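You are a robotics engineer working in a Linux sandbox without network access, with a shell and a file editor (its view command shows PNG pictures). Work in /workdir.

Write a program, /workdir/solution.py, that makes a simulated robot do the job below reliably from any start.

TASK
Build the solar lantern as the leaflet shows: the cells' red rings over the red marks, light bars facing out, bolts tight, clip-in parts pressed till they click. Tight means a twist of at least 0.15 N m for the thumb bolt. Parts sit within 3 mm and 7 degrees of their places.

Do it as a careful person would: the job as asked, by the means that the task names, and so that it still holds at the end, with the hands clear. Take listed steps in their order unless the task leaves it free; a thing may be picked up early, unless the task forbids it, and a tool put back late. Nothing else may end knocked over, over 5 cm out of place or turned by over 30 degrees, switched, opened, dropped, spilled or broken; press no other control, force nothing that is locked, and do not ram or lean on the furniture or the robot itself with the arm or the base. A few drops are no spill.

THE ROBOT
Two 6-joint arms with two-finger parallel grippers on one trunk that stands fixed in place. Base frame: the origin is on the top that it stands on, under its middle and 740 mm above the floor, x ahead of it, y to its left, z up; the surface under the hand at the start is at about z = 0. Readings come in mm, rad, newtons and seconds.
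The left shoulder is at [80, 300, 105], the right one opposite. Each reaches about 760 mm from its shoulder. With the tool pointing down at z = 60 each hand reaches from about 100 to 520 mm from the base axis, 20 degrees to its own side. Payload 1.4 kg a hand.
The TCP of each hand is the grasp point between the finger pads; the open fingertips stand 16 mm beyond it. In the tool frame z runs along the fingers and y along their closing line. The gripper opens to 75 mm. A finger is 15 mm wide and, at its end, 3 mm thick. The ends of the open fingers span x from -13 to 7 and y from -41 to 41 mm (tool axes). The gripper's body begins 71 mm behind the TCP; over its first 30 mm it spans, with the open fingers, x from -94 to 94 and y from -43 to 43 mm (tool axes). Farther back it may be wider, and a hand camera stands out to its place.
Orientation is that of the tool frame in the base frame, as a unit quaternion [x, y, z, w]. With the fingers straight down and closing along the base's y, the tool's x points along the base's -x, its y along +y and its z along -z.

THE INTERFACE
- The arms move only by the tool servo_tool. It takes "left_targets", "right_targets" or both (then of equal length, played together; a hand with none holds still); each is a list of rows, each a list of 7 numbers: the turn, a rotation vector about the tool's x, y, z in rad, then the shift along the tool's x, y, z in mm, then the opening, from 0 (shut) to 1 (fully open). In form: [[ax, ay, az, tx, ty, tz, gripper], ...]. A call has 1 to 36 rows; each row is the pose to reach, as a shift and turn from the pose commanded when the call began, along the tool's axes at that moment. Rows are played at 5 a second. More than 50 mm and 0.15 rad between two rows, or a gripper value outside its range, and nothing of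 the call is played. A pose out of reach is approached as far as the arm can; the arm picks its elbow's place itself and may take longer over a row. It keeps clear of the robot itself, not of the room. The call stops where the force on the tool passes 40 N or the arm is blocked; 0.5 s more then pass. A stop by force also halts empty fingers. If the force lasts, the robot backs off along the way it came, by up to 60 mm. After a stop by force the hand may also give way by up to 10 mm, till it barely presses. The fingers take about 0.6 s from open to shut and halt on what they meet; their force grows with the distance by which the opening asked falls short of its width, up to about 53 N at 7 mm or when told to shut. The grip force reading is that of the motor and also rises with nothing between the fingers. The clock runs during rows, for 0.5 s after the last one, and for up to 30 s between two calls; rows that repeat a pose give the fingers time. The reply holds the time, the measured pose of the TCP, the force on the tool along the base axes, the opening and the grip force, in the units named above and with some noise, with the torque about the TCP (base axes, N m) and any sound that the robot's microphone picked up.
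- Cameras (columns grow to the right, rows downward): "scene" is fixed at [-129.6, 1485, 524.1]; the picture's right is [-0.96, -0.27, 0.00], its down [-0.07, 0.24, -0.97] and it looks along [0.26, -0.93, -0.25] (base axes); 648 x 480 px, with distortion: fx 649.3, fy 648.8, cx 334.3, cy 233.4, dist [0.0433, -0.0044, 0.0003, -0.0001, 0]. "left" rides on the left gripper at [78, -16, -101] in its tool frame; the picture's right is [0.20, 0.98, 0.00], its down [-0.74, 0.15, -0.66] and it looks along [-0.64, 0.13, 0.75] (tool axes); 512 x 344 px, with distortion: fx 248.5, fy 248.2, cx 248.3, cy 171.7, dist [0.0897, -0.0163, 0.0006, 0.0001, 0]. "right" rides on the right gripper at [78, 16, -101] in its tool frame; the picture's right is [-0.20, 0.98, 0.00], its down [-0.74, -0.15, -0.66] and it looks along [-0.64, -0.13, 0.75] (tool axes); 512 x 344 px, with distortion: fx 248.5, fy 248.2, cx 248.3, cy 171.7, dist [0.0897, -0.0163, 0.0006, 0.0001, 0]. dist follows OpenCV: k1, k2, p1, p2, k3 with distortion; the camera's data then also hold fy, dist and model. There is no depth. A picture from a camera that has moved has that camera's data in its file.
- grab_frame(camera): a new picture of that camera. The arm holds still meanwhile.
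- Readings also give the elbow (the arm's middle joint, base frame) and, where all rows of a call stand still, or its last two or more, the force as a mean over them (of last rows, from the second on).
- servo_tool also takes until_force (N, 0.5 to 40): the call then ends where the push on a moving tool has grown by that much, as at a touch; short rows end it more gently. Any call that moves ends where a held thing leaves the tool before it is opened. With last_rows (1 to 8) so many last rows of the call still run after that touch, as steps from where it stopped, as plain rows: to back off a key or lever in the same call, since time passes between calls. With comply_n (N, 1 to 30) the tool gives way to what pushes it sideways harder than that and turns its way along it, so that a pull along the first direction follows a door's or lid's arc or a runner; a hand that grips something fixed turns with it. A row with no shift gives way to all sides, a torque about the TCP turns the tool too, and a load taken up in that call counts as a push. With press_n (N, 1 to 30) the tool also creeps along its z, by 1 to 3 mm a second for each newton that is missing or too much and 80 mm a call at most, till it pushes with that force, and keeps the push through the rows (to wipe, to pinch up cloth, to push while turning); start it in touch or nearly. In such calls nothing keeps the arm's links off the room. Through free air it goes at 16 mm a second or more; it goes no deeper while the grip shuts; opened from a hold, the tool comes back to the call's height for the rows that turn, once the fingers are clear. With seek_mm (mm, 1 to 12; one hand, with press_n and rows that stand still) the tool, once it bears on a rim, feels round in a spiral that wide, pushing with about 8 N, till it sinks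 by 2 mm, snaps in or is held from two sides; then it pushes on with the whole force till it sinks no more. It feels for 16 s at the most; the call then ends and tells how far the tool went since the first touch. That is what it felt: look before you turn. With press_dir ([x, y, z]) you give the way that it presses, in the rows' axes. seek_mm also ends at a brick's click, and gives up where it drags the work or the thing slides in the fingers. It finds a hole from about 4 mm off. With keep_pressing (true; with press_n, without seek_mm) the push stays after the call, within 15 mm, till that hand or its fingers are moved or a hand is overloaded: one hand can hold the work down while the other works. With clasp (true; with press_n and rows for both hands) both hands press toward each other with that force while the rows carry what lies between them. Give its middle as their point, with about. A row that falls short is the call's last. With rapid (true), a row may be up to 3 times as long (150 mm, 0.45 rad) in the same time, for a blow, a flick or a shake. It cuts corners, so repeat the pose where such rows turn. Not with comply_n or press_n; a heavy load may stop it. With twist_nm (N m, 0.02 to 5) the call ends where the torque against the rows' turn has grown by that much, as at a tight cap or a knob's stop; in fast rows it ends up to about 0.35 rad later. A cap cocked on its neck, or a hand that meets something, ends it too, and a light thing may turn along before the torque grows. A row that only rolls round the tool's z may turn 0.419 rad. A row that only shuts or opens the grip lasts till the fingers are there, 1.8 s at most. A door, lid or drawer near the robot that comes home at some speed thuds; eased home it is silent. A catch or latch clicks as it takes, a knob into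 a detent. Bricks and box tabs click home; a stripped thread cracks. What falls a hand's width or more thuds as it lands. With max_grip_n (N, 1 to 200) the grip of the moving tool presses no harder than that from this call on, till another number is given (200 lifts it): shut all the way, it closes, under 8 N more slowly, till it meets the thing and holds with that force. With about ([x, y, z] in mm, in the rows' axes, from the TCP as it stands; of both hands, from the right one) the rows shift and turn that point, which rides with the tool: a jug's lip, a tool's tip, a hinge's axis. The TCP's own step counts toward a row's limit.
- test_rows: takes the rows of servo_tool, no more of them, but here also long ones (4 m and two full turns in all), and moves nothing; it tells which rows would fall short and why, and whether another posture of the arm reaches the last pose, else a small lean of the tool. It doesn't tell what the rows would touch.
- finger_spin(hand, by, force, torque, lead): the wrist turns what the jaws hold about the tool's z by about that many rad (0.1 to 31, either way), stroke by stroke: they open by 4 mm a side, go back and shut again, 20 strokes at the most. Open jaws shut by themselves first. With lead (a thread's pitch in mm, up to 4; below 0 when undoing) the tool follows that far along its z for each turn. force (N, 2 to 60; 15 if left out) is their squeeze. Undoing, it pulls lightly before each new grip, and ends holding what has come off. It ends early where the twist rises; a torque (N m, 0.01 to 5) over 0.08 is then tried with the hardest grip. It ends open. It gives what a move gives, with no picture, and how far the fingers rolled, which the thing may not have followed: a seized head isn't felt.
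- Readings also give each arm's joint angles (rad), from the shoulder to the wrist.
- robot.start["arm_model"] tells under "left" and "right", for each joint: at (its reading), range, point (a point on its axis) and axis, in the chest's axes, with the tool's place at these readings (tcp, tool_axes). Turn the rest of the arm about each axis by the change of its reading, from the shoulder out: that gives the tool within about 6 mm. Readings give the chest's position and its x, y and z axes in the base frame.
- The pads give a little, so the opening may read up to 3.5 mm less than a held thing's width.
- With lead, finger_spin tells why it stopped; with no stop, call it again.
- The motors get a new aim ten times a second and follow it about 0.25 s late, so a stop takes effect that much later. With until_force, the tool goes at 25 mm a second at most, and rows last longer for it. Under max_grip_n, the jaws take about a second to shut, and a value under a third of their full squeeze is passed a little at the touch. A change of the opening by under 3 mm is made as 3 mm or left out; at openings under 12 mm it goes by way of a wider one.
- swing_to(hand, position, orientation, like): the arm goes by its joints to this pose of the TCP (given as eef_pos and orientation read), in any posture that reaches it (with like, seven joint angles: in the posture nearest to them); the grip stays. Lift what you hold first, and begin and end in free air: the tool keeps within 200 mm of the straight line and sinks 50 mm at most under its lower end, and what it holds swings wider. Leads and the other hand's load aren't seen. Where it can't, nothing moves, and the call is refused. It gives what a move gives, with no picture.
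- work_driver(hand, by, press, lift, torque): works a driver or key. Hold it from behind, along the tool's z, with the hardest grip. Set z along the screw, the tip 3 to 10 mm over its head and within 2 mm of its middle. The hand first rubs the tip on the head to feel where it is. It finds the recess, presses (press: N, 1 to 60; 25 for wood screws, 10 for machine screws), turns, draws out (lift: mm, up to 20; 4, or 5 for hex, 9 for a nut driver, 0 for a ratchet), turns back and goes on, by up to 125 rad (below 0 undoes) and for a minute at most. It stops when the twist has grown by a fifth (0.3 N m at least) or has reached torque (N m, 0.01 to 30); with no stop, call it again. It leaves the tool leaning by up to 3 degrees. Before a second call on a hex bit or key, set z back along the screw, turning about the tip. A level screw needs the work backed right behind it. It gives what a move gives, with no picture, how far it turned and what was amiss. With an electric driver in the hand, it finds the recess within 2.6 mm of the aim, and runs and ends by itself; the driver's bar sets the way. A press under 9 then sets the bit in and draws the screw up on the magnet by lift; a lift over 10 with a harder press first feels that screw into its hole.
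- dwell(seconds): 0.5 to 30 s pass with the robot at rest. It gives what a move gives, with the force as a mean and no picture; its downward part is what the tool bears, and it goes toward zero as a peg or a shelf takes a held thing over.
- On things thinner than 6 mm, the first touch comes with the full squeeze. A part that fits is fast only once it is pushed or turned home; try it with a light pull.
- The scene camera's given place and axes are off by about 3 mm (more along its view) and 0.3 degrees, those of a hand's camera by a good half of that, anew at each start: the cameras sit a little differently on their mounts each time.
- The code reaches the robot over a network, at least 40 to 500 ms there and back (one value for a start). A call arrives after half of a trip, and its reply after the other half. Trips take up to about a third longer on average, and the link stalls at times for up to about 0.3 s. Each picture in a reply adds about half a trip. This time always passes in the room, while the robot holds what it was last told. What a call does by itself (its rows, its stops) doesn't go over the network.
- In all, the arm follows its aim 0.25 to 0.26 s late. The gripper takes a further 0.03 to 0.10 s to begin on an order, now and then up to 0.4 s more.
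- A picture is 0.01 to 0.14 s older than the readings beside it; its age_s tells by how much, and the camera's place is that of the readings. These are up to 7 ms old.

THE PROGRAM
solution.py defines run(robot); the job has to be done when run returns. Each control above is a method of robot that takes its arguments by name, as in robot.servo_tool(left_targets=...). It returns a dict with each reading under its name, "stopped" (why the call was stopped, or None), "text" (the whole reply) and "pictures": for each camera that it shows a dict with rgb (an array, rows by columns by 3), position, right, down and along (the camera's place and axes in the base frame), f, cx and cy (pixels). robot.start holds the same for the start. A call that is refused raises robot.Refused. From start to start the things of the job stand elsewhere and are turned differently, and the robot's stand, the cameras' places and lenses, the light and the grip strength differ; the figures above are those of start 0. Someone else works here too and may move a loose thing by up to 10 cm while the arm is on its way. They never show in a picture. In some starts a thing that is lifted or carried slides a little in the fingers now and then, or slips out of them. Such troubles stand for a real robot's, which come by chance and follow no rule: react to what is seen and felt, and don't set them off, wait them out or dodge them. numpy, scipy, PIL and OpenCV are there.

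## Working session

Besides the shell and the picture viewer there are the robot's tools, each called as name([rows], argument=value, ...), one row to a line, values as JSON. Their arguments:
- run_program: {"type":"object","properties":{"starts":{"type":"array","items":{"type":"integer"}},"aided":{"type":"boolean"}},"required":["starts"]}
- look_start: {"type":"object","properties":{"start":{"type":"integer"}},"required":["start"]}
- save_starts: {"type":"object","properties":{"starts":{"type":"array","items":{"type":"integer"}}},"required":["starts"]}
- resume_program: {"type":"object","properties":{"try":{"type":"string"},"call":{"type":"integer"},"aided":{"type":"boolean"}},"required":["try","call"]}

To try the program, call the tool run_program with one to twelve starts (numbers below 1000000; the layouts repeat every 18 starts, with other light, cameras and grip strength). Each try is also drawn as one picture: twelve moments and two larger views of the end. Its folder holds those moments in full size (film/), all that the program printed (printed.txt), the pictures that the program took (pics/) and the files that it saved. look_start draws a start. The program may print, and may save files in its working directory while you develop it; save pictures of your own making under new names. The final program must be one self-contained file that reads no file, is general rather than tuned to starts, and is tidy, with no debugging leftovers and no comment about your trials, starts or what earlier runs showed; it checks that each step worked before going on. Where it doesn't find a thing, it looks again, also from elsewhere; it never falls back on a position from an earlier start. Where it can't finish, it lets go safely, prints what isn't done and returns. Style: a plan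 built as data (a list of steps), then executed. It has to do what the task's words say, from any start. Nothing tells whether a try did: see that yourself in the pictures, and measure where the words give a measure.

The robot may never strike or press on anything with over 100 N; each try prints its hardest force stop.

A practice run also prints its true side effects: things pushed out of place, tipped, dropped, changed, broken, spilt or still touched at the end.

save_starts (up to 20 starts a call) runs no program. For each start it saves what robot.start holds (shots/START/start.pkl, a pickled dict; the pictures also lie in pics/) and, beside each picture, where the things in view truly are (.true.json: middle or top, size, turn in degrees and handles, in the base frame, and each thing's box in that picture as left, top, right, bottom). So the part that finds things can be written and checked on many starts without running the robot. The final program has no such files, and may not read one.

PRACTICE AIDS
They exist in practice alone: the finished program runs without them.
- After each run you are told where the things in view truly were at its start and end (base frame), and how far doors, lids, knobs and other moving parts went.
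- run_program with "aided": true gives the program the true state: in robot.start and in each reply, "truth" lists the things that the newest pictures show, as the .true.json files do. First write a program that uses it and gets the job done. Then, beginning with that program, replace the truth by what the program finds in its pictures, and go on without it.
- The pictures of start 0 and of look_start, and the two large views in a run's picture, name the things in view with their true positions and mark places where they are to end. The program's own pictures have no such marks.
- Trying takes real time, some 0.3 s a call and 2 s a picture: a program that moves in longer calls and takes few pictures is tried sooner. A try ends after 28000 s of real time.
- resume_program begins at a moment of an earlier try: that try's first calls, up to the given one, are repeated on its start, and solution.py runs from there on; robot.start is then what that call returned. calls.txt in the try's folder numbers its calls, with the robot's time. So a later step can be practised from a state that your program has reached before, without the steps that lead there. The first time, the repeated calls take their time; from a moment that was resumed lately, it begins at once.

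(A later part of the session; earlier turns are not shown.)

View /tmp/a.png

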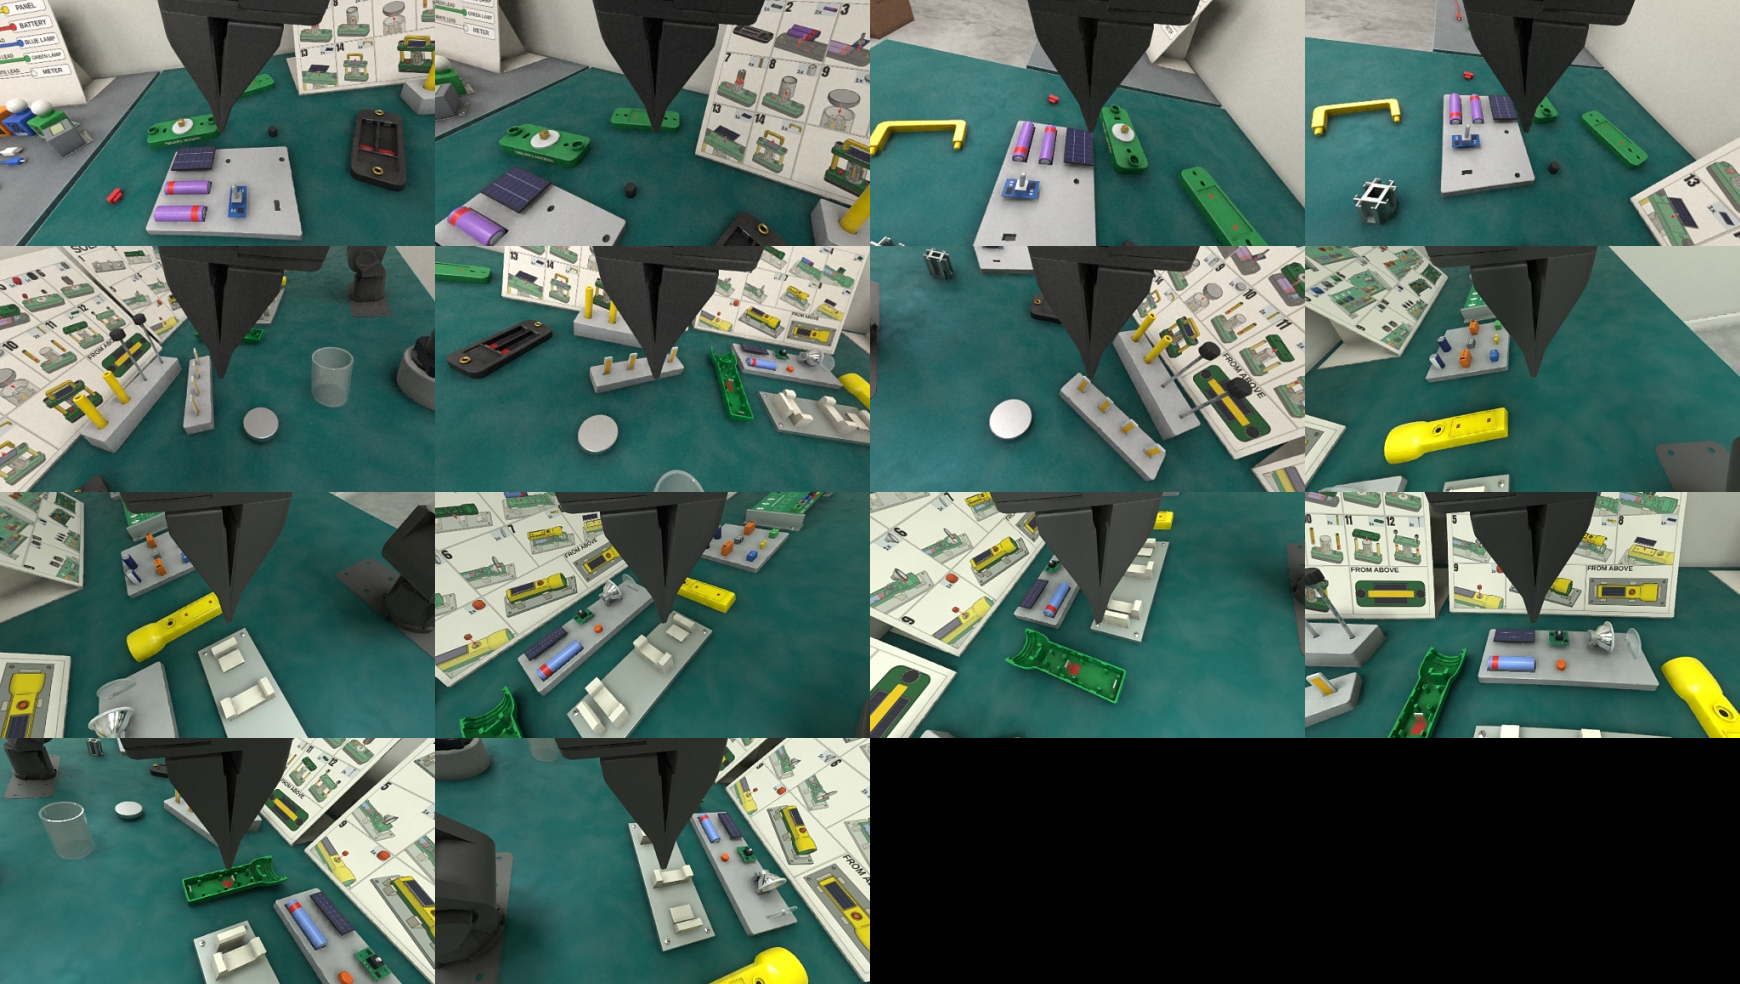

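run_program(starts=[1,2,3,4,5,6,7,8,10,11,12,13], aided=true)

```text
start 1: the program ran to its end; ended at 66 s after 34 calls; force stops 0; side effects: none; picture: runs/009_start1/film.png
truly, at the start (base frame, mm): lantern foot middle [282.0, -100.0, 10.0], turned 101.0 degrees; dimmer board middle [260.0, 216.0, 37.0], turned -95.0 degrees; lantern deck middle [423.0, 264.0, 20.0], turned -80.0 degrees; light bar middle [367.0, -120.0, 29.0], turned -90.0 degrees; light bar middle [367.0, -162.0, 29.0], turned -90.0 degrees; light bar middle [367.0, -204.0, 29.0], turned -90.0 degrees; light bar middle [367.0, -246.0, 29.0], turned -90.0 degrees; lantern globe middle [155.0, 73.0, 37.0], turned 25.0 degrees; mirror disc middle [359.0, -319.0, 9.0], turned 177.0 degrees; lantern pillar middle [437.0, -100.0, 54.0], turned -80.0 degrees; lantern pillar middle [445.0, -147.0, 54.0], turned -80.0 degrees; lantern roof middle [510.0, 188.0, 8.0], turned -92.0 degrees; lantern cell middle [252.0, 293.0, 16.0], turned -95.0 degrees; lantern cell middle [288.0, 290.0, 16.0], turned 85.0 degrees; dimmer knob middle [277.0, -280.0, 8.0], turned 42.0 degrees; port stopper middle [208.0, -18.0, 6.0], turned -86.0 degrees
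truly, at the end (base frame, mm): lantern foot middle [282.0, -100.0, 10.0], turned 101.0 degrees; dimmer board middle [260.0, 216.0, 37.0], turned -95.0 degrees; lantern deck middle [423.0, 264.0, 20.0], turned -80.0 degrees; light bar middle [367.0, -120.0, 29.0], turned -90.0 degrees; light bar middle [367.0, -162.0, 29.0], turned -90.0 degrees; light bar middle [367.0, -204.0, 29.0], turned -90.0 degrees; light bar middle [367.0, -246.0, 29.0], turned -90.0 degrees; lantern globe middle [155.0, 73.0, 37.0], turned 25.0 degrees; mirror disc middle [359.0, -319.0, 9.0], turned 177.0 degrees; lantern pillar middle [437.0, -100.0, 54.0], turned -80.0 degrees; lantern pillar middle [445.0, -147.0, 54.0], turned -80.0 degrees; lantern roof middle [510.0, 188.0, 8.0], turned -92.0 degrees; lantern cell middle [252.0, 293.0, 16.0], turned -95.0 degrees; lantern cell middle [288.0, 290.0, 16.0], turned 85.0 degrees; dimmer knob middle [277.0, -280.0, 8.0], turned 42.0 degrees; port stopper middle [208.0, -18.0, 6.0], turned -86.0 degrees
left [] [0.29 0.26 0.33 0.4  0.23 0.46] [-0.42 -0.32 -0.42 -0.22 -0.29 -0.63]
right [] [0.36 0.46 0.35 0.52 0.3  0.41] [-0.32 -0.39 -0.44 -0.44 -0.42 -0.41]

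start 2: the program ran to its end; ended at 57 s after 34 calls; force stops 0; side effects: none; picture: runs/009_start2/film.png
truly, at the start (base frame, mm): lantern foot middle [380.0, 12.0, 10.0], turned 96.0 degrees; dimmer board middle [232.0, 219.0, 37.0], turned -92.0 degrees; lantern deck middle [382.0, 273.0, 20.0], turned -90.0 degrees; light bar middle [404.0, -160.0, 29.0], turned -90.0 degrees; light bar middle [404.0, -202.0, 29.0], turned -90.0 degrees; light bar middle [404.0, -244.0, 29.0], turned -90.0 degrees; light bar middle [404.0, -286.0, 29.0], turned -90.0 degrees; lantern globe middle [233.0, -179.0, 37.0], turned 76.0 degrees; mirror disc middle [332.0, -315.0, 9.0], turned 169.0 degrees; lantern pillar middle [492.0, -113.0, 54.0], turned -91.0 degrees; lantern pillar middle [491.0, -161.0, 54.0], turned -91.0 degrees; lantern roof middle [501.0, 150.0, 8.0], turned -88.0 degrees; lantern cell middle [221.0, 296.0, 16.0], turned -92.0 degrees; lantern cell middle [257.0, 294.0, 16.0], turned 88.0 degrees; dimmer knob middle [446.0, 21.0, 8.0], turned 119.0 degrees; port stopper middle [269.0, 85.0, 6.0], turned -17.0 degrees
truly, at the end (base frame, mm): lantern foot middle [380.0, 12.0, 10.0], turned 96.0 degrees; dimmer board middle [232.0, 219.0, 37.0], turned -92.0 degrees; lantern deck middle [382.0, 273.0, 20.0], turned -90.0 degrees; lamp core middle [239.0, -283.0, 19.0], turned -25.0 degrees; light bar middle [404.0, -160.0, 29.0], turned -90.0 degrees; light bar middle [404.0, -202.0, 29.0], turned -90.0 degrees; light bar middle [404.0, -244.0, 29.0], turned -90.0 degrees; light bar middle [404.0, -286.0, 29.0], turned -90.0 degrees; lantern globe middle [233.0, -179.0, 37.0], turned 76.0 degrees; mirror disc middle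 [332.0, -315.0, 9.0], turned 169.0 degrees; lantern pillar middle [492.0, -113.0, 54.0], turned -91.0 degrees; lantern pillar middle [491.0, -161.0, 54.0], turned -91.0 degrees; lantern roof middle [501.0, 150.0, 8.0], turned -88.0 degrees; lantern cell middle [221.0, 296.0, 16.0], turned -92.0 degrees; lantern cell middle [257.0, 294.0, 16.0], turned 88.0 degrees; dimmer knob middle [446.0, 21.0, 8.0], turned 119.0 degrees
left [] [0.3  0.39 0.33 0.45 0.3  0.37] [-0.19 -0.37 -0.63 -0.29 -0.26 -0.29]
right [] [0.39 0.46 0.6  0.43 0.42 0.57] [-0.1  -0.48 -0.6  -0.35 -0.16 -0.08]

start 3: the program ran to its end; ended at 56 s after 34 calls; force stops 0; side effects: none; picture: runs/009_start3/film.png
truly, at the start (base frame, mm): lantern foot middle [328.0, -99.0, 10.0], turned -167.0 degrees; dimmer board middle [257.0, 109.0, 37.0], turned -92.0 degrees; lantern deck middle [412.0, 170.0, 20.0], turned -88.0 degrees; lamp core middle [190.0, -77.0, 19.0], turned -72.0 degrees; light bar middle [336.0, -197.0, 29.0], turned -97.0 degrees; light bar middle [332.0, -239.0, 29.0], turned -97.0 degrees; light bar middle [327.0, -281.0, 29.0], turned -97.0 degrees; light bar middle [322.0, -322.0, 29.0], turned -97.0 degrees; lantern globe middle [333.0, -410.0, 37.0], turned 34.0 degrees; mirror disc middle [456.0, -4.0, 9.0], turned -53.0 degrees; lantern pillar middle [482.0, -216.0, 54.0], turned -95.0 degrees; lantern pillar middle [477.0, -264.0, 54.0], turned -95.0 degrees; lantern roof middle [505.0, 133.0, 8.0], turned -89.0 degrees; lantern cell middle [246.0, 185.0, 16.0], turned -92.0 degrees; lantern cell middle [282.0, 184.0, 16.0], turned 88.0 degrees; dimmer knob middle [189.0, 5.0, 8.0], turned 141.0 degrees
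truly, at the end (base frame, mm): lantern foot middle [328.0, -99.0, 10.0], turned -167.0 degrees; dimmer board middle [257.0, 109.0, 37.0], turned -92.0 degrees; lantern deck middle [412.0, 170.0, 20.0], turned -88.0 degrees; lamp core middle [190.0, -77.0, 19.0], turned -72.0 degrees; light bar middle [336.0, -197.0, 29.0], turned -97.0 degrees; light bar middle [332.0, -239.0, 29.0], turned -97.0 degrees; light bar middle [327.0, -281.0, 29.0], turned -97.0 degrees; light bar middle [322.0, -322.0, 29.0], turned -97.0 degrees; lantern globe middle [333.0, -410.0, 37.0], turned 34.0 degrees; mirror disc middle [456.0, -4.0, 9.0], turned -53.0 degrees; lantern pillar middle [482.0, -216.0, 54.0], turned -95.0 degrees; lantern pillar middle [477.0, -264.0, 54.0], turned -95.0 degrees; lantern roof middle [505.0, 133.0, 8.0], turned -89.0 degrees; lantern cell middle [246.0, 185.0, 16.0], turned -92.0 degrees; lantern cell middle [282.0, 184.0, 16.0], turned 88.0 degrees; dimmer knob middle [189.0, 5.0, 8.0], turned 141.0 degrees
left [] [0.29 0.45 0.37 0.24 0.09 0.45] [-0.26 -0.26 -0.47 -0.41 -0.22 -0.38]
right [] [0.19 0.36 0.4  0.51 0.38 0.22] [-0.32 -0.3  -0.49 -0.55 -0.43 -0.3 ]

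start 4: the program ran to its end; ended at 58 s after 34 calls; force stops 0; side effects: none; picture: runs/009_start4/film.png
truly, at the start (base frame, mm): lantern foot middle [308.0, -71.0, 10.0], turned -28.0 degrees; dimmer board middle [217.0, 139.0, 37.0], turned -122.0 degrees; lantern deck middle [428.0, 118.0, 20.0], turned -92.0 degrees; lamp core middle [217.0, -223.0, 19.0], turned 69.0 degrees; light bar middle [370.0, -186.0, 29.0], turned -90.0 degrees; light bar middle [369.0, -228.0, 29.0], turned -90.0 degrees; light bar middle [369.0, -270.0, 29.0], turned -90.0 degrees; light bar middle [369.0, -312.0, 29.0], turned -90.0 degrees; lantern globe middle [97.0, -119.0, 37.0], turned -162.0 degrees; lantern pillar middle [478.0, -142.0, 54.0], turned -90.0 degrees; lantern pillar middle [477.0, -190.0, 54.0], turned -90.0 degrees; lantern roof middle [509.0, 105.0, 8.0], turned -90.0 degrees; lantern cell middle [246.0, 211.0, 16.0], turned -122.0 degrees; dimmer knob middle [453.0, -350.0, 8.0], turned 58.0 degrees; port stopper middle [445.0, 245.0, 6.0], turned 37.0 degrees; thumb bolt middle [478.0, -241.0, 74.0], turned -90.0 degrees
truly, at the end (base frame, mm): lantern foot middle [308.0, -71.0, 10.0], turned -28.0 degrees; dimmer board middle [217.0, 139.0, 37.0], turned -122.0 degrees; lantern deck middle [428.0, 118.0, 20.0], turned -92.0 degrees; lamp core middle [217.0, -223.0, 19.0], turned 69.0 degrees; light bar middle [370.0, -186.0, 29.0], turned -90.0 degrees; light bar middle [369.0, -228.0, 29.0], turned -90.0 degrees; light bar middle [369.0, -270.0, 29.0], turned -90.0 degrees; light bar middle [369.0, -312.0, 29.0], turned -90.0 degrees; mirror disc middle [177.0, -85.0, 9.0], turned -56.0 degrees; lantern pillar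 middle [478.0, -142.0, 54.0], turned -90.0 degrees; lantern pillar middle [477.0, -190.0, 54.0], turned -90.0 degrees; lantern roof middle [509.0, 105.0, 8.0], turned -90.0 degrees; lantern cell middle [246.0, 211.0, 16.0], turned -122.0 degrees; lantern cell middle [276.0, 192.0, 16.0], turned 58.0 degrees; dimmer knob middle [453.0, -350.0, 8.0], turned 58.0 degrees; port stopper middle [445.0, 245.0, 6.0], turned 37.0 degrees
left [] [0.38 0.45 0.51 0.23 0.25 0.38] [-0.14 -0.43 -0.63 -0.25 -0.3   0.06]
right [] [0.3  0.24 0.5  0.42 0.26 0.58] [-0.36 -0.38 -0.43 -0.42 -0.28 -0.6 ]

start 5: the program ran to its end; ended at 53 s after 34 calls; force stops 0; side effects: none; picture: runs/009_start5/film.png
truly, at the start (base frame, mm): lantern foot middle [421.0, 96.0, 10.0], turned 151.0 degrees; dimmer board middle [288.0, 326.0, 37.0], turned -85.0 degrees; lantern deck middle [241.0, 94.0, 20.0], turned -135.0 degrees; lamp core middle [398.0, 204.0, 19.0], turned 130.0 degrees; light bar middle [391.0, -43.0, 29.0], turned -102.0 degrees; light bar middle [383.0, -84.0, 29.0], turned -102.0 degrees; light bar middle [374.0, -126.0, 29.0], turned -102.0 degrees; light bar middle [366.0, -167.0, 29.0], turned -102.0 degrees; lantern globe middle [93.0, -104.0, 37.0], turned 87.0 degrees; mirror disc middle [280.0, -109.0, 9.0], turned -155.0 degrees; lantern pillar middle [499.0, -1.0, 54.0], turned -96.0 degrees; lantern pillar middle [494.0, -48.0, 54.0], turned -96.0 degrees; lantern roof middle [488.0, 250.0, 8.0], turned -106.0 degrees; lantern cell middle [267.0, 401.0, 16.0], turned -85.0 degrees; lantern cell middle [303.0, 404.0, 16.0], turned 95.0 degrees; dimmer knob middle [426.0, 418.0, 8.0], turned -160.0 degrees
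truly, at the end (base frame, mm): lantern foot middle [421.0, 96.0, 10.0], turned 151.0 degrees; dimmer board middle [288.0, 326.0, 37.0], turned -85.0 degrees; lantern deck middle [241.0, 94.0, 20.0], turned -135.0 degrees; lamp core middle [398.0, 204.0, 19.0], turned 130.0 degrees; light bar middle [391.0, -43.0, 29.0], turned -102.0 degrees; light bar middle [383.0, -84.0, 29.0], turned -102.0 degrees; light bar middle [374.0, -126.0, 29.0], turned -102.0 degrees; light bar middle [366.0, -167.0, 29.0], turned -102.0 degrees; mirror disc middle [280.0, -109.0, 9.0], turned -155.0 degrees; lantern pillar middle [499.0, -1.0, 54.0], turned -96.0 degrees; lantern pillar middle [494.0, -48.0, 54.0], turned -96.0 degrees; lantern roof middle [488.0, 250.0, 8.0], turned -106.0 degrees; lantern cell middle [267.0, 401.0, 16.0], turned -85.0 degrees; lantern cell middle [303.0, 404.0, 16.0], turned 95.0 degrees; dimmer knob middle [426.0, 418.0, 8.0], turned -160.0 degrees; port stopper middle [284.0, 214.0, 6.0], turned 63.0 degrees
left [] [0.17 0.56 0.51 0.44 0.09 0.45] [-0.51 -0.83 -0.77 -0.19 -0.37 -0.73]
right [] [0.16 0.34 0.42 0.37 0.3  0.41] [-0.06 -0.31 -0.65 -0.44 -0.33 -0.2 ]

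start 6: the program ran to its end; ended at 55 s after 34 calls; force stops 0; side effects: none; picture: runs/009_start6/film.png
truly, at the start (base frame, mm): lantern foot middle [319.0, -64.0, 10.0], turned -124.0 degrees; dimmer board middle [265.0, 94.0, 37.0], turned -90.0 degrees; lantern deck middle [427.0, 146.0, 20.0], turned -93.0 degrees; lamp core middle [405.0, -405.0, 19.0], turned 68.0 degrees; light bar middle [398.0, -187.0, 29.0], turned -99.0 degrees; light bar middle [391.0, -228.0, 29.0], turned -99.0 degrees; light bar middle [384.0, -270.0, 29.0], turned -99.0 degrees; light bar middle [377.0, -311.0, 29.0], turned -99.0 degrees; lantern globe middle [204.0, -92.0, 37.0], turned -7.0 degrees; mirror disc middle [237.0, -203.0, 9.0], turned -4.0 degrees; lantern pillar middle [481.0, -191.0, 54.0], turned -95.0 degrees; lantern pillar middle [477.0, -239.0, 54.0], turned -95.0 degrees; lantern roof middle [505.0, 91.0, 8.0], turned -89.0 degrees; lantern cell middle [251.0, 170.0, 16.0], turned -90.0 degrees; lantern cell middle [287.0, 170.0, 16.0], turned 90.0 degrees; dimmer knob middle [316.0, -206.0, 8.0], turned 25.0 degrees
truly, at the end (base frame, mm): lantern foot middle [319.0, -64.0, 10.0], turned -124.0 degrees; dimmer board middle [265.0, 94.0, 37.0], turned -90.0 degrees; lantern deck middle [427.0, 146.0, 20.0], turned -93.0 degrees; lamp core middle [405.0, -405.0, 19.0], turned 68.0 degrees; light bar middle [398.0, -187.0, 29.0], turned -99.0 degrees; light bar middle [391.0, -228.0, 29.0], turned -99.0 degrees; light bar middle [384.0, -270.0, 29.0], turned -99.0 degrees; light bar middle [377.0, -311.0, 29.0], turned -99.0 degrees; lantern globe middle [204.0, -92.0, 37.0], turned -7.0 degrees; mirror disc middle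 [237.0, -203.0, 9.0], turned -4.0 degrees; lantern pillar middle [481.0, -191.0, 54.0], turned -95.0 degrees; lantern pillar middle [477.0, -239.0, 54.0], turned -95.0 degrees; lantern roof middle [505.0, 91.0, 8.0], turned -89.0 degrees; lantern cell middle [251.0, 170.0, 16.0], turned -90.0 degrees; lantern cell middle [287.0, 170.0, 16.0], turned 90.0 degrees; dimmer knob middle [316.0, -206.0, 8.0], turned 25.0 degrees
left [] [0.38 0.35 0.52 0.13 0.34 0.32] [-0.18 -0.34 -0.42 -0.27 -0.47  0.09]
right [] [0.12 0.29 0.25 0.53 0.4  0.44] [-0.01 -0.25 -0.38 -0.5  -0.22 -0.22]

start 7: the program ran to its end; ended at 55 s after 34 calls; force stops 0; side effects: none; picture: runs/009_start7/film.png
truly, at the start (base frame, mm): lantern foot middle [270.0, -19.0, 10.0], turned -6.0 degrees; lantern deck middle [413.0, 129.0, 20.0], turned -84.0 degrees; lamp core middle [540.0, -279.0, 19.0], turned -22.0 degrees; light bar middle [290.0, -105.0, 29.0], turned -76.0 degrees; light bar middle [300.0, -146.0, 29.0], turned -76.0 degrees; light bar middle [310.0, -187.0, 29.0], turned -76.0 degrees; light bar middle [320.0, -228.0, 29.0], turned -76.0 degrees; lantern globe middle [415.0, -10.0, 37.0], turned -49.0 degrees; mirror disc middle [135.0, -224.0, 9.0], turned 174.0 degrees; lantern pillar middle [441.0, -111.0, 54.0], turned -92.0 degrees; lantern pillar middle [439.0, -159.0, 54.0], turned -92.0 degrees; lantern roof middle [506.0, 229.0, 8.0], turned -88.0 degrees; dimmer knob middle [377.0, -90.0, 8.0], turned 74.0 degrees; port stopper middle [243.0, 392.0, 6.0], turned 61.0 degrees; thumb bolt middle [439.0, -210.0, 74.0], turned -92.0 degrees; thumb bolt middle [437.0, -262.0, 74.0], turned -92.0 degrees
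truly, at the end (base frame, mm): lantern foot middle [270.0, -19.0, 10.0], turned -6.0 degrees; dimmer board middle [265.0, 194.0, 37.0], turned -90.0 degrees; lantern deck middle [413.0, 129.0, 20.0], turned -84.0 degrees; lamp core middle [540.0, -279.0, 19.0], turned -22.0 degrees; light bar middle [290.0, -105.0, 29.0], turned -76.0 degrees; light bar middle [300.0, -146.0, 29.0], turned -76.0 degrees; light bar middle [310.0, -187.0, 29.0], turned -76.0 degrees; light bar middle [320.0, -228.0, 29.0], turned -76.0 degrees; lantern globe middle [415.0, -10.0, 37.0], turned -49.0 degrees; mirror disc middle [135.0, -224.0, 9.0], turned 174.0 degrees; lantern pillar middle [441.0, -111.0, 54.0], turned -92.0 degrees; lantern pillar middle [439.0, -159.0, 54.0], turned -92.0 degrees; lantern roof middle [506.0, 229.0, 8.0], turned -88.0 degrees; lantern cell middle [251.0, 270.0, 16.0], turned -90.0 degrees; lantern cell middle [287.0, 270.0, 16.0], turned 90.0 degrees; dimmer knob middle [377.0, -90.0, 8.0], turned 74.0 degrees
left [] [0.21 0.5  0.43 0.27 0.21 0.43] [-0.44 -0.44 -0.78 -0.13 -0.29 -0.44]
right [] [0.24 0.35 0.4  0.42 0.29 0.31] [-0.29 -0.44 -0.51 -0.38 -0.45 -0.16]

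start 8: the program ran to its end; ended at 57 s after 34 calls; force stops 0; side effects: none; picture: runs/009_start8/film.png
truly, at the start (base frame, mm): lantern foot middle [195.0, -160.0, 10.0], turned -173.0 degrees; dimmer board middle [188.0, 114.0, 37.0], turned -76.0 degrees; lantern deck middle [380.0, 201.0, 20.0], turned -112.0 degrees; light bar middle [379.0, -108.0, 29.0], turned -95.0 degrees; light bar middle [375.0, -149.0, 29.0], turned -95.0 degrees; light bar middle [371.0, -191.0, 29.0], turned -95.0 degrees; light bar middle [367.0, -233.0, 29.0], turned -95.0 degrees; mirror disc middle [320.0, -315.0, 9.0], turned 2.0 degrees; lantern pillar middle [495.0, -105.0, 54.0], turned -103.0 degrees; lantern pillar middle [484.0, -152.0, 54.0], turned -103.0 degrees; lantern roof middle [506.0, 191.0, 8.0], turned -88.0 degrees; lantern cell middle [157.0, 184.0, 16.0], turned -76.0 degrees; lantern cell middle [191.0, 193.0, 16.0], turned 104.0 degrees; dimmer knob middle [462.0, 7.0, 8.0], turned -22.0 degrees; port stopper middle [311.0, 354.0, 6.0], turned -102.0 degrees; thumb bolt middle [473.0, -202.0, 74.0], turned -103.0 degrees
truly, at the end (base frame, mm): lantern foot middle [195.0, -160.0, 10.0], turned -173.0 degrees; dimmer board middle [188.0, 114.0, 37.0], turned -76.0 degrees; lantern deck middle [380.0, 201.0, 20.0], turned -112.0 degrees; lamp core middle [244.0, -259.0, 19.0], turned -36.0 degrees; light bar middle [379.0, -108.0, 29.0], turned -95.0 degrees; light bar middle [375.0, -149.0, 29.0], turned -95.0 degrees; light bar middle [371.0, -191.0, 29.0], turned -95.0 degrees; light bar middle [367.0, -233.0, 29.0], turned -95.0 degrees; lantern globe middle [177.0, -33.0, 37.0], turned -167.0 degrees; mirror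 disc middle [320.0, -315.0, 9.0], turned 2.0 degrees; lantern pillar middle [484.0, -152.0, 54.0], turned -103.0 degrees; lantern roof middle [506.0, 191.0, 8.0], turned -88.0 degrees; lantern cell middle [157.0, 184.0, 16.0], turned -76.0 degrees; lantern cell middle [191.0, 193.0, 16.0], turned 104.0 degrees; dimmer knob middle [462.0, 7.0, 8.0], turned -22.0 degrees; port stopper middle [311.0, 354.0, 6.0], turned -102.0 degrees
left [] [0.36 0.36 0.46 0.29 0.26 0.32] [-0.27 -0.28 -0.55 -0.32 -0.31 -0.2 ]
right [] [0.21 0.28 0.61 0.21 0.38 0.34] [-0.05 -0.28 -0.42 -0.46 -0.28 -0.11]

start 10: the program ran to its end; ended at 54 s after 34 calls; force stops 0; side effects: none; picture: runs/009_start10/film.png
truly, at the start (base frame, mm): lantern foot middle [376.0, 58.0, 10.0], turned -86.0 degrees; dimmer board middle [196.0, 151.0, 37.0], turned -78.0 degrees; lantern deck middle [399.0, 229.0, 20.0], turned -75.0 degrees; lamp core middle [492.0, -270.0, 19.0], turned 143.0 degrees; light bar middle [412.0, -148.0, 29.0], turned -94.0 degrees; light bar middle [409.0, -190.0, 29.0], turned -94.0 degrees; light bar middle [406.0, -232.0, 29.0], turned -94.0 degrees; light bar middle [403.0, -274.0, 29.0], turned -94.0 degrees; lantern globe middle [483.0, 66.0, 37.0], turned -102.0 degrees; mirror disc middle [279.0, -81.0, 9.0], turned 126.0 degrees; lantern pillar middle [500.0, -51.0, 54.0], turned -91.0 degrees; lantern pillar middle [500.0, -99.0, 54.0], turned -91.0 degrees; lantern roof middle [510.0, 188.0, 8.0], turned -92.0 degrees; lantern cell middle [167.0, 222.0, 16.0], turned -78.0 degrees; lantern cell middle [203.0, 230.0, 16.0], turned 102.0 degrees; port stopper middle [208.0, 358.0, 6.0], turned -15.0 degrees
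truly, at the end (base frame, mm): lantern foot middle [376.0, 58.0, 10.0], turned -86.0 degrees; dimmer board middle [196.0, 151.0, 37.0], turned -78.0 degrees; lantern deck middle [399.0, 229.0, 20.0], turned -75.0 degrees; lamp core middle [492.0, -270.0, 19.0], turned 143.0 degrees; light bar middle [412.0, -148.0, 29.0], turned -94.0 degrees; light bar middle [409.0, -190.0, 29.0], turned -94.0 degrees; light bar middle [406.0, -232.0, 29.0], turned -94.0 degrees; light bar middle [403.0, -274.0, 29.0], turned -94.0 degrees; lantern globe middle [483.0, 66.0, 37.0], turned -102.0 degrees; mirror disc middle [279.0, -81.0, 9.0], turned 126.0 degrees; lantern pillar middle [500.0, -51.0, 54.0], turned -91.0 degrees; lantern pillar middle [500.0, -99.0, 54.0], turned -91.0 degrees; lantern roof middle [510.0, 188.0, 8.0], turned -92.0 degrees; lantern cell middle [167.0, 222.0, 16.0], turned -78.0 degrees; lantern cell middle [203.0, 230.0, 16.0], turned 102.0 degrees; dimmer knob middle [276.0, -153.0, 8.0], turned 15.0 degrees
left [] [0.33 0.33 0.44 0.37 0.29 0.42] [-0.11 -0.4  -0.59 -0.23 -0.31 -0.26]
right [] [0.25 0.38 0.38 0.34 0.27 0.34] [-0.23 -0.34 -0.59 -0.42 -0.31 -0.52]

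start 11: the program ran to its end; ended at 56 s after 34 calls; force stops 0; side effects: none; picture: runs/009_start11/film.png
truly, at the start (base frame, mm): lantern foot middle [290.0, 21.0, 10.0], turned 1.0 degrees; dimmer board middle [265.0, 206.0, 37.0], turned -87.0 degrees; lantern deck middle [422.0, 198.0, 20.0], turned -90.0 degrees; lamp core middle [415.0, 85.0, 19.0], turned -52.0 degrees; light bar middle [337.0, -159.0, 29.0], turned -90.0 degrees; light bar middle [336.0, -201.0, 29.0], turned -90.0 degrees; light bar middle [336.0, -243.0, 29.0], turned -90.0 degrees; light bar middle [336.0, -285.0, 29.0], turned -90.0 degrees; lantern globe middle [106.0, -71.0, 37.0], turned 133.0 degrees; mirror disc middle [186.0, -317.0, 9.0], turned -113.0 degrees; lantern pillar middle [447.0, -80.0, 54.0], turned -84.0 degrees; lantern pillar middle [452.0, -128.0, 54.0], turned -84.0 degrees; lantern roof middle [507.0, 214.0, 8.0], turned -92.0 degrees; lantern cell middle [247.0, 281.0, 16.0], turned -87.0 degrees; lantern cell middle [283.0, 283.0, 16.0], turned 93.0 degrees; dimmer knob middle [382.0, -55.0, 8.0], turned -15.0 degrees
truly, at the end (base frame, mm): lantern foot middle [290.0, 21.0, 10.0], turned 1.0 degrees; dimmer board middle [265.0, 206.0, 37.0], turned -87.0 degrees; lantern deck middle [422.0, 198.0, 20.0], turned -90.0 degrees; lamp core middle [415.0, 85.0, 19.0], turned -52.0 degrees; light bar middle [337.0, -159.0, 29.0], turned -90.0 degrees; light bar middle [336.0, -201.0, 29.0], turned -90.0 degrees; light bar middle [336.0, -243.0, 29.0], turned -90.0 degrees; light bar middle [336.0, -285.0, 29.0], turned -90.0 degrees; lantern globe middle [106.0, -71.0, 37.0], turned 133.0 degrees; mirror disc middle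 [186.0, -317.0, 9.0], turned -113.0 degrees; lantern pillar middle [447.0, -80.0, 54.0], turned -84.0 degrees; lantern pillar middle [452.0, -128.0, 54.0], turned -84.0 degrees; lantern roof middle [507.0, 214.0, 8.0], turned -92.0 degrees; lantern cell middle [247.0, 281.0, 16.0], turned -87.0 degrees; lantern cell middle [283.0, 283.0, 16.0], turned 93.0 degrees; dimmer knob middle [382.0, -55.0, 8.0], turned -15.0 degrees
left [] [0.14 0.31 0.44 0.29 0.26 0.42] [ 0.01 -0.33 -0.55 -0.32 -0.31 -0.15]
right [] [0.29 0.41 0.53 0.23 0.24 0.33] [-0.34 -0.37 -0.62 -0.26 -0.2  -0.54]

start 12: the program ran to its end; ended at 62 s after 34 calls; force stops 0; side effects: none; picture: runs/009_start12/film.png
truly, at the start (base frame, mm): lantern foot middle [146.0, -64.0, 10.0], turned -12.0 degrees; lantern deck middle [389.0, 233.0, 20.0], turned -93.0 degrees; lamp core middle [191.0, -210.0, 19.0], turned -125.0 degrees; light bar middle [341.0, -167.0, 29.0], turned -111.0 degrees; light bar middle [325.0, -206.0, 29.0], turned -111.0 degrees; light bar middle [310.0, -245.0, 29.0], turned -111.0 degrees; light bar middle [295.0, -285.0, 29.0], turned -111.0 degrees; lantern globe middle [223.0, 29.0, 37.0], turned 175.0 degrees; mirror disc middle [326.0, -69.0, 9.0], turned -158.0 degrees; lantern pillar middle [447.0, -134.0, 54.0], turned -88.0 degrees; lantern pillar middle [448.0, -182.0, 54.0], turned -88.0 degrees; lantern roof middle [499.0, 228.0, 8.0], turned -89.0 degrees; lantern cell middle [218.0, 294.0, 16.0], turned -91.0 degrees; lantern cell middle [254.0, 294.0, 16.0], turned 89.0 degrees; dimmer knob middle [311.0, -5.0, 8.0], turned -97.0 degrees; thumb bolt middle [451.0, -233.0, 74.0], turned -88.0 degrees
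truly, at the end (base frame, mm): lantern foot middle [146.0, -64.0, 10.0], turned -12.0 degrees; dimmer board middle [231.0, 218.0, 37.0], turned -91.0 degrees; lantern deck middle [389.0, 233.0, 20.0], turned -93.0 degrees; lamp core middle [191.0, -210.0, 19.0], turned -125.0 degrees; light bar middle [310.0, -245.0, 29.0], turned -111.0 degrees; light bar middle [295.0, -285.0, 29.0], turned -111.0 degrees; lantern globe middle [223.0, 29.0, 37.0], turned 175.0 degrees; lantern pillar middle [447.0, -134.0, 54.0], turned -88.0 degrees; lantern pillar middle [448.0, -182.0, 54.0], turned -88.0 degrees; lantern roof middle [499.0, 228.0, 8.0], turned -89.0 degrees; lantern cell middle [218.0, 294.0, 16.0], turned -91.0 degrees; lantern cell middle [254.0, 294.0, 16.0], turned 89.0 degrees; port stopper middle [402.0, 5.0, 6.0], turned -121.0 degrees; thumb bolt middle [451.0, -233.0, 74.0], turned -88.0 degrees; thumb bolt middle [452.0, -285.0, 74.0], turned -88.0 degrees; wide solar panel middle [301.0, 294.0, 22.0], turned -91.0 degrees
left [] [0.35 0.22 0.11 0.57 0.08 0.45] [-0.53 -0.22 -0.41 -0.47 -0.2  -0.49]
right [] [0.38 0.45 0.73 0.15 0.09 0.31] [-0.39 -0.48 -0.73 -0.45 -0.34 -0.52]

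start 13: the program ran to its end; ended at 56 s after 34 calls; force stops 0; side effects: none; picture: runs/009_start13/film.png
truly, at the start (base frame, mm): lantern foot middle [275.0, 298.0, 10.0], turned -97.0 degrees; dimmer board middle [220.0, 474.0, 37.0], turned -91.0 degrees; lantern deck middle [376.0, 469.0, 20.0], turned -92.0 degrees; lamp core middle [141.0, 108.0, 19.0], turned -8.0 degrees; light bar middle [307.0, 113.0, 29.0], turned -88.0 degrees; light bar middle [308.0, 72.0, 29.0], turned -88.0 degrees; light bar middle [310.0, 30.0, 29.0], turned -88.0 degrees; light bar middle [311.0, -12.0, 29.0], turned -88.0 degrees; lantern globe middle [171.0, 207.0, 37.0], turned -83.0 degrees; mirror disc middle [130.0, -29.0, 9.0], turned -23.0 degrees; lantern pillar middle [429.0, 207.0, 54.0], turned -86.0 degrees; lantern pillar middle [432.0, 159.0, 54.0], turned -86.0 degrees; lantern roof middle [453.0, 442.0, 8.0], turned -92.0 degrees; dimmer knob middle [174.0, 357.0, 8.0], turned 76.0 degrees; port stopper middle [247.0, 184.0, 6.0], turned -180.0 degrees; thumb bolt middle [437.0, 109.0, 74.0], turned -86.0 degrees
truly, at the end (base frame, mm): lantern foot middle [275.0, 298.0, 10.0], turned -97.0 degrees; dimmer board middle [220.0, 474.0, 37.0], turned -91.0 degrees; lantern deck middle [376.0, 469.0, 20.0], turned -92.0 degrees; lamp core middle [141.0, 108.0, 19.0], turned -8.0 degrees; light bar middle [307.0, 113.0, 29.0], turned -88.0 degrees; light bar middle [308.0, 72.0, 29.0], turned -88.0 degrees; light bar middle [310.0, 30.0, 29.0], turned -88.0 degrees; lantern globe middle [171.0, 207.0, 37.0], turned -83.0 degrees; mirror disc middle [130.0, -29.0, 9.0], turned -23.0 degrees; lantern pillar middle [429.0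, 207.0, 54.0], turned -86.0 degrees; lantern pillar middle [432.0, 159.0, 54.0], turned -86.0 degrees; lantern roof middle [453.0, 442.0, 8.0], turned -92.0 degrees; lantern cell middle [207.0, 550.0, 16.0], turned -91.0 degrees; lantern cell middle [243.0, 550.0, 16.0], turned 89.0 degrees; dimmer knob middle [174.0, 357.0, 8.0], turned 76.0 degrees; port stopper middle [247.0, 184.0, 6.0], turned -180.0 degrees
left [] [0.17 0.27 0.45 0.34 0.18 0.3 ] [-0.2  -0.32 -0.43 -0.47 -0.33 -0.27]
right [] [0.18 0.34 0.26 0.4  0.4  0.54] [ 0.16 -0.04 -0.71 -0.37 -0.14 -0.  ]
```

run_program(starts=[14,15,16,17], aided=true)

```text
start 14: the program ran to its end; ended at 54 s after 34 calls; force stops 0; side effects: none; picture: runs/010_start14/film.png
truly, at the start (base frame, mm): lantern foot middle [276.0, -85.0, 10.0], turned -88.0 degrees; dimmer board middle [265.0, 94.0, 37.0], turned -90.0 degrees; lantern deck middle [421.0, 63.0, 20.0], turned 82.0 degrees; light bar middle [380.0, -188.0, 29.0], turned -101.0 degrees; light bar middle [372.0, -229.0, 29.0], turned -101.0 degrees; light bar middle [364.0, -271.0, 29.0], turned -101.0 degrees; light bar middle [356.0, -312.0, 29.0], turned -101.0 degrees; lantern globe middle [381.0, -90.0, 37.0], turned -120.0 degrees; mirror disc middle [235.0, -408.0, 9.0], turned 85.0 degrees; lantern pillar middle [458.0, -252.0, 54.0], turned -78.0 degrees; lantern pillar middle [468.0, -299.0, 54.0], turned -78.0 degrees; lantern roof middle [506.0, 65.0, 8.0], turned -92.0 degrees; lantern cell middle [251.0, 170.0, 16.0], turned -90.0 degrees; lantern cell middle [287.0, 170.0, 16.0], turned 90.0 degrees; dimmer knob middle [145.0, 121.0, 8.0], turned 102.0 degrees; port stopper middle [237.0, -190.0,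 6.0], turned 135.0 degrees
truly, at the end (base frame, mm): lantern foot middle [276.0, -85.0, 10.0], turned -88.0 degrees; dimmer board middle [265.0, 94.0, 37.0], turned -90.0 degrees; lantern deck middle [421.0, 63.0, 20.0], turned 82.0 degrees; lamp core middle [119.0, -144.0, 19.0], turned -88.0 degrees; light bar middle [380.0, -188.0, 29.0], turned -101.0 degrees; light bar middle [372.0, -229.0, 29.0], turned -101.0 degrees; light bar middle [364.0, -271.0, 29.0], turned -101.0 degrees; light bar middle [356.0, -312.0, 29.0], turned -101.0 degrees; lantern globe middle [381.0, -90.0, 37.0], turned -120.0 degrees; mirror disc middle [235.0, -408.0, 9.0], turned 85.0 degrees; lantern pillar middle [458.0, -252.0, 54.0], turned -78.0 degrees; lantern pillar middle [468.0, -299.0, 54.0], turned -78.0 degrees; lantern roof middle [506.0, 65.0, 8.0], turned -92.0 degrees; lantern cell middle [251.0, 170.0, 16.0], turned -90.0 degrees; lantern cell middle [287.0, 170.0, 16.0], turned 90.0 degrees; dimmer knob middle [145.0, 121.0, 8.0], turned 102.0 degrees
left [] [0.27 0.43 0.61 0.23 0.35 0.31] [-0.22 -0.37 -0.57 -0.28 -0.36 -0.28]
right [] [0.24 0.36 0.42 0.25 0.33 0.15] [-0.26 -0.26 -0.6  -0.4  -0.33 -0.19]

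start 15: the program ran to its end; ended at 57 s after 34 calls; force stops 0; side effects: none; picture: runs/010_start15/film.png
truly, at the start (base frame, mm): lantern foot middle [366.0, 94.0, 10.0], turned -130.0 degrees; dimmer board middle [182.0, 273.0, 37.0], turned -100.0 degrees; lantern deck middle [418.0, 275.0, 20.0], turned -91.0 degrees; lamp core middle [466.0, 91.0, 19.0], turned 10.0 degrees; light bar middle [320.0, -43.0, 29.0], turned -77.0 degrees; light bar middle [329.0, -84.0, 29.0], turned -77.0 degrees; light bar middle [339.0, -125.0, 29.0], turned -77.0 degrees; light bar middle [348.0, -166.0, 29.0], turned -77.0 degrees; lantern globe middle [245.0, -67.0, 37.0], turned -6.0 degrees; mirror disc middle [115.0, -147.0, 9.0], turned -176.0 degrees; lantern pillar middle [476.0, -52.0, 54.0], turned -101.0 degrees; lantern pillar middle [467.0, -99.0, 54.0], turned -101.0 degrees; lantern roof middle [501.0, 274.0, 8.0], turned -92.0 degrees; lantern cell middle [217.0, 344.0, 16.0], turned 80.0 degrees; dimmer knob middle [513.0, 89.0, 8.0], turned -18.0 degrees; port stopper middle [234.0, 446.0, 6.0], turned -38.0 degrees
truly, at the end (base frame, mm): lantern foot middle [366.0, 94.0, 10.0], turned -130.0 degrees; dimmer board middle [182.0, 273.0, 37.0], turned -100.0 degrees; lantern deck middle [418.0, 275.0, 20.0], turned -91.0 degrees; lamp core middle [466.0, 91.0, 19.0], turned 10.0 degrees; light bar middle [320.0, -43.0, 29.0], turned -77.0 degrees; light bar middle [329.0, -84.0, 29.0], turned -77.0 degrees; light bar middle [339.0, -125.0, 29.0], turned -77.0 degrees; light bar middle [348.0, -166.0, 29.0], turned -77.0 degrees; lantern globe middle [245.0, -67.0, 37.0], turned -6.0 degrees; mirror disc middle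 [115.0, -147.0, 9.0], turned -176.0 degrees; lantern pillar middle [476.0, -52.0, 54.0], turned -101.0 degrees; lantern pillar middle [467.0, -99.0, 54.0], turned -101.0 degrees; lantern roof middle [501.0, 274.0, 8.0], turned -92.0 degrees; lantern cell middle [182.0, 350.0, 16.0], turned -100.0 degrees; lantern cell middle [217.0, 344.0, 16.0], turned 80.0 degrees; dimmer knob middle [513.0, 89.0, 8.0], turned -18.0 degrees
left [] [0.23 0.45 0.53 0.29 0.2  0.39] [-0.43 -0.43 -0.62 -0.28 -0.4  -0.54]
right [] [0.29 0.39 0.47 0.44 0.37 0.39] [-0.09 -0.39 -0.59 -0.42 -0.4  -0.13]

start 16: the program ran to its end; ended at 55 s after 34 calls; force stops 0; side effects: none; picture: runs/010_start16/film.png
truly, at the start (base frame, mm): lantern foot middle [175.0, -73.0, 10.0], turned -174.0 degrees; dimmer board middle [191.0, 209.0, 37.0], turned -105.0 degrees; lantern deck middle [415.0, 234.0, 20.0], turned -95.0 degrees; lamp core middle [273.0, -263.0, 19.0], turned -112.0 degrees; light bar middle [359.0, -146.0, 29.0], turned -102.0 degrees; light bar middle [351.0, -188.0, 29.0], turned -102.0 degrees; light bar middle [342.0, -229.0, 29.0], turned -102.0 degrees; light bar middle [334.0, -270.0, 29.0], turned -102.0 degrees; lantern globe middle [317.0, -59.0, 37.0], turned 169.0 degrees; mirror disc middle [599.0, -262.0, 9.0], turned 169.0 degrees; lantern pillar middle [484.0, -82.0, 54.0], turned -85.0 degrees; lantern pillar middle [488.0, -130.0, 54.0], turned -85.0 degrees; lantern roof middle [502.0, 172.0, 8.0], turned -92.0 degrees; lantern cell middle [198.0, 286.0, 16.0], turned -105.0 degrees; lantern cell middle [233.0, 276.0, 16.0], turned 75.0 degrees; dimmer knob middle [420.0, -283.0, 8.0], turned 27.0 degrees
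truly, at the end (base frame, mm): lantern foot middle [175.0, -73.0, 10.0], turned -174.0 degrees; dimmer board middle [191.0, 209.0, 37.0], turned -105.0 degrees; lantern deck middle [415.0, 234.0, 20.0], turned -95.0 degrees; lamp core middle [273.0, -263.0, 19.0], turned -112.0 degrees; light bar middle [359.0, -146.0, 29.0], turned -102.0 degrees; light bar middle [351.0, -188.0, 29.0], turned -102.0 degrees; light bar middle [342.0, -229.0, 29.0], turned -102.0 degrees; light bar middle [334.0, -270.0, 29.0], turned -102.0 degrees; lantern globe middle [317.0, -59.0, 37.0], turned 169.0 degrees; mirror disc middle [599.0, -262.0, 9.0], turned 169.0 degrees; lantern pillar middle [484.0, -82.0, 54.0], turned -85.0 degrees; lantern pillar middle [488.0, -130.0, 54.0], turned -85.0 degrees; lantern roof middle [502.0, 172.0, 8.0], turned -92.0 degrees; lantern cell middle [198.0, 286.0, 16.0], turned -105.0 degrees; lantern cell middle [233.0, 276.0, 16.0], turned 75.0 degrees; dimmer knob middle [420.0, -283.0, 8.0], turned 27.0 degrees
left [] [0.25 0.37 0.32 0.36 0.38 0.28] [-0.15 -0.4  -0.52 -0.3  -0.39 -0.27]
right [] [0.15 0.3  0.27 0.58 0.31 0.52] [-0.28 -0.27 -0.48 -0.53 -0.22 -0.5 ]

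start 17: the program ran to its end; ended at 55 s after 34 calls; force stops 0; side effects: none; picture: runs/010_start17/film.png
truly, at the start (base frame, mm): lantern foot middle [201.0, -207.0, 10.0], turned -10.0 degrees; lantern deck middle [454.0, 147.0, 20.0], turned -72.0 degrees; lamp core middle [419.0, -80.0, 19.0], turned -97.0 degrees; light bar middle [332.0, -235.0, 29.0], turned -85.0 degrees; light bar middle [335.0, -277.0, 29.0], turned -85.0 degrees; light bar middle [338.0, -319.0, 29.0], turned -85.0 degrees; light bar middle [342.0, -361.0, 29.0], turned -85.0 degrees; lantern globe middle [320.0, -93.0, 37.0], turned -108.0 degrees; mirror disc middle [205.0, -114.0, 9.0], turned 180.0 degrees; lantern pillar middle [457.0, -200.0, 54.0], turned -91.0 degrees; lantern pillar middle [456.0, -248.0, 54.0], turned -91.0 degrees; lantern roof middle [488.0, -76.0, 8.0], turned -92.0 degrees; lantern cell middle [251.0, 170.0, 16.0], turned -90.0 degrees; lantern cell middle [287.0, 170.0, 16.0], turned 90.0 degrees; dimmer knob middle [258.0, -66.0, 8.0], turned -113.0 degrees; port stopper middle [146.0, -88.0, 6.0], turned 79.0 degrees
truly, at the end (base frame, mm): lantern foot middle [201.0, -207.0, 10.0], turned -10.0 degrees; dimmer board middle [265.0, 94.0, 37.0], turned -90.0 degrees; lantern deck middle [454.0, 147.0, 20.0], turned -72.0 degrees; lamp core middle [419.0, -80.0, 19.0], turned -97.0 degrees; light bar middle [332.0, -235.0, 29.0], turned -85.0 degrees; light bar middle [335.0, -277.0, 29.0], turned -85.0 degrees; light bar middle [338.0, -319.0, 29.0], turned -85.0 degrees; light bar middle [342.0, -361.0, 29.0], turned -85.0 degrees; lantern globe middle [320.0, -93.0, 37.0], turned -108.0 degrees; mirror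 disc middle [205.0, -114.0, 9.0], turned 180.0 degrees; lantern pillar middle [457.0, -200.0, 54.0], turned -91.0 degrees; lantern pillar middle [456.0, -248.0, 54.0], turned -91.0 degrees; lantern roof middle [488.0, -76.0, 8.0], turned -92.0 degrees; lantern cell middle [251.0, 170.0, 16.0], turned -90.0 degrees; lantern cell middle [287.0, 170.0, 16.0], turned 90.0 degrees; dimmer knob middle [258.0, -66.0, 8.0], turned -113.0 degrees
left [] [0.41 0.35 0.27 0.47 0.18 0.33] [-0.48 -0.25 -0.32 -0.39 -0.25 -0.57]
right [] [0.13 0.37 0.62 0.36 0.31 0.32] [-0.26 -0.57 -0.65 -0.34 -0.27 -0.46]
```

```bash
ls /workdir/runs; du -sh /workdir/runs; df -h /workdir | tail -1
```

```text
002_start1
003_start0
004_start0
005_start0
006_start0
007_start0
008_start0
008_start9
009_start1
009_start10
009_start11
009_start12
009_start13
009_start2
009_start3
009_start4
009_start5
009_start6
009_start7
009_start8
010_start14
010_start15
010_start16
010_start17
454M	/workdir/runs
/dev/vda        252G  3.0G   79G   4% /
```

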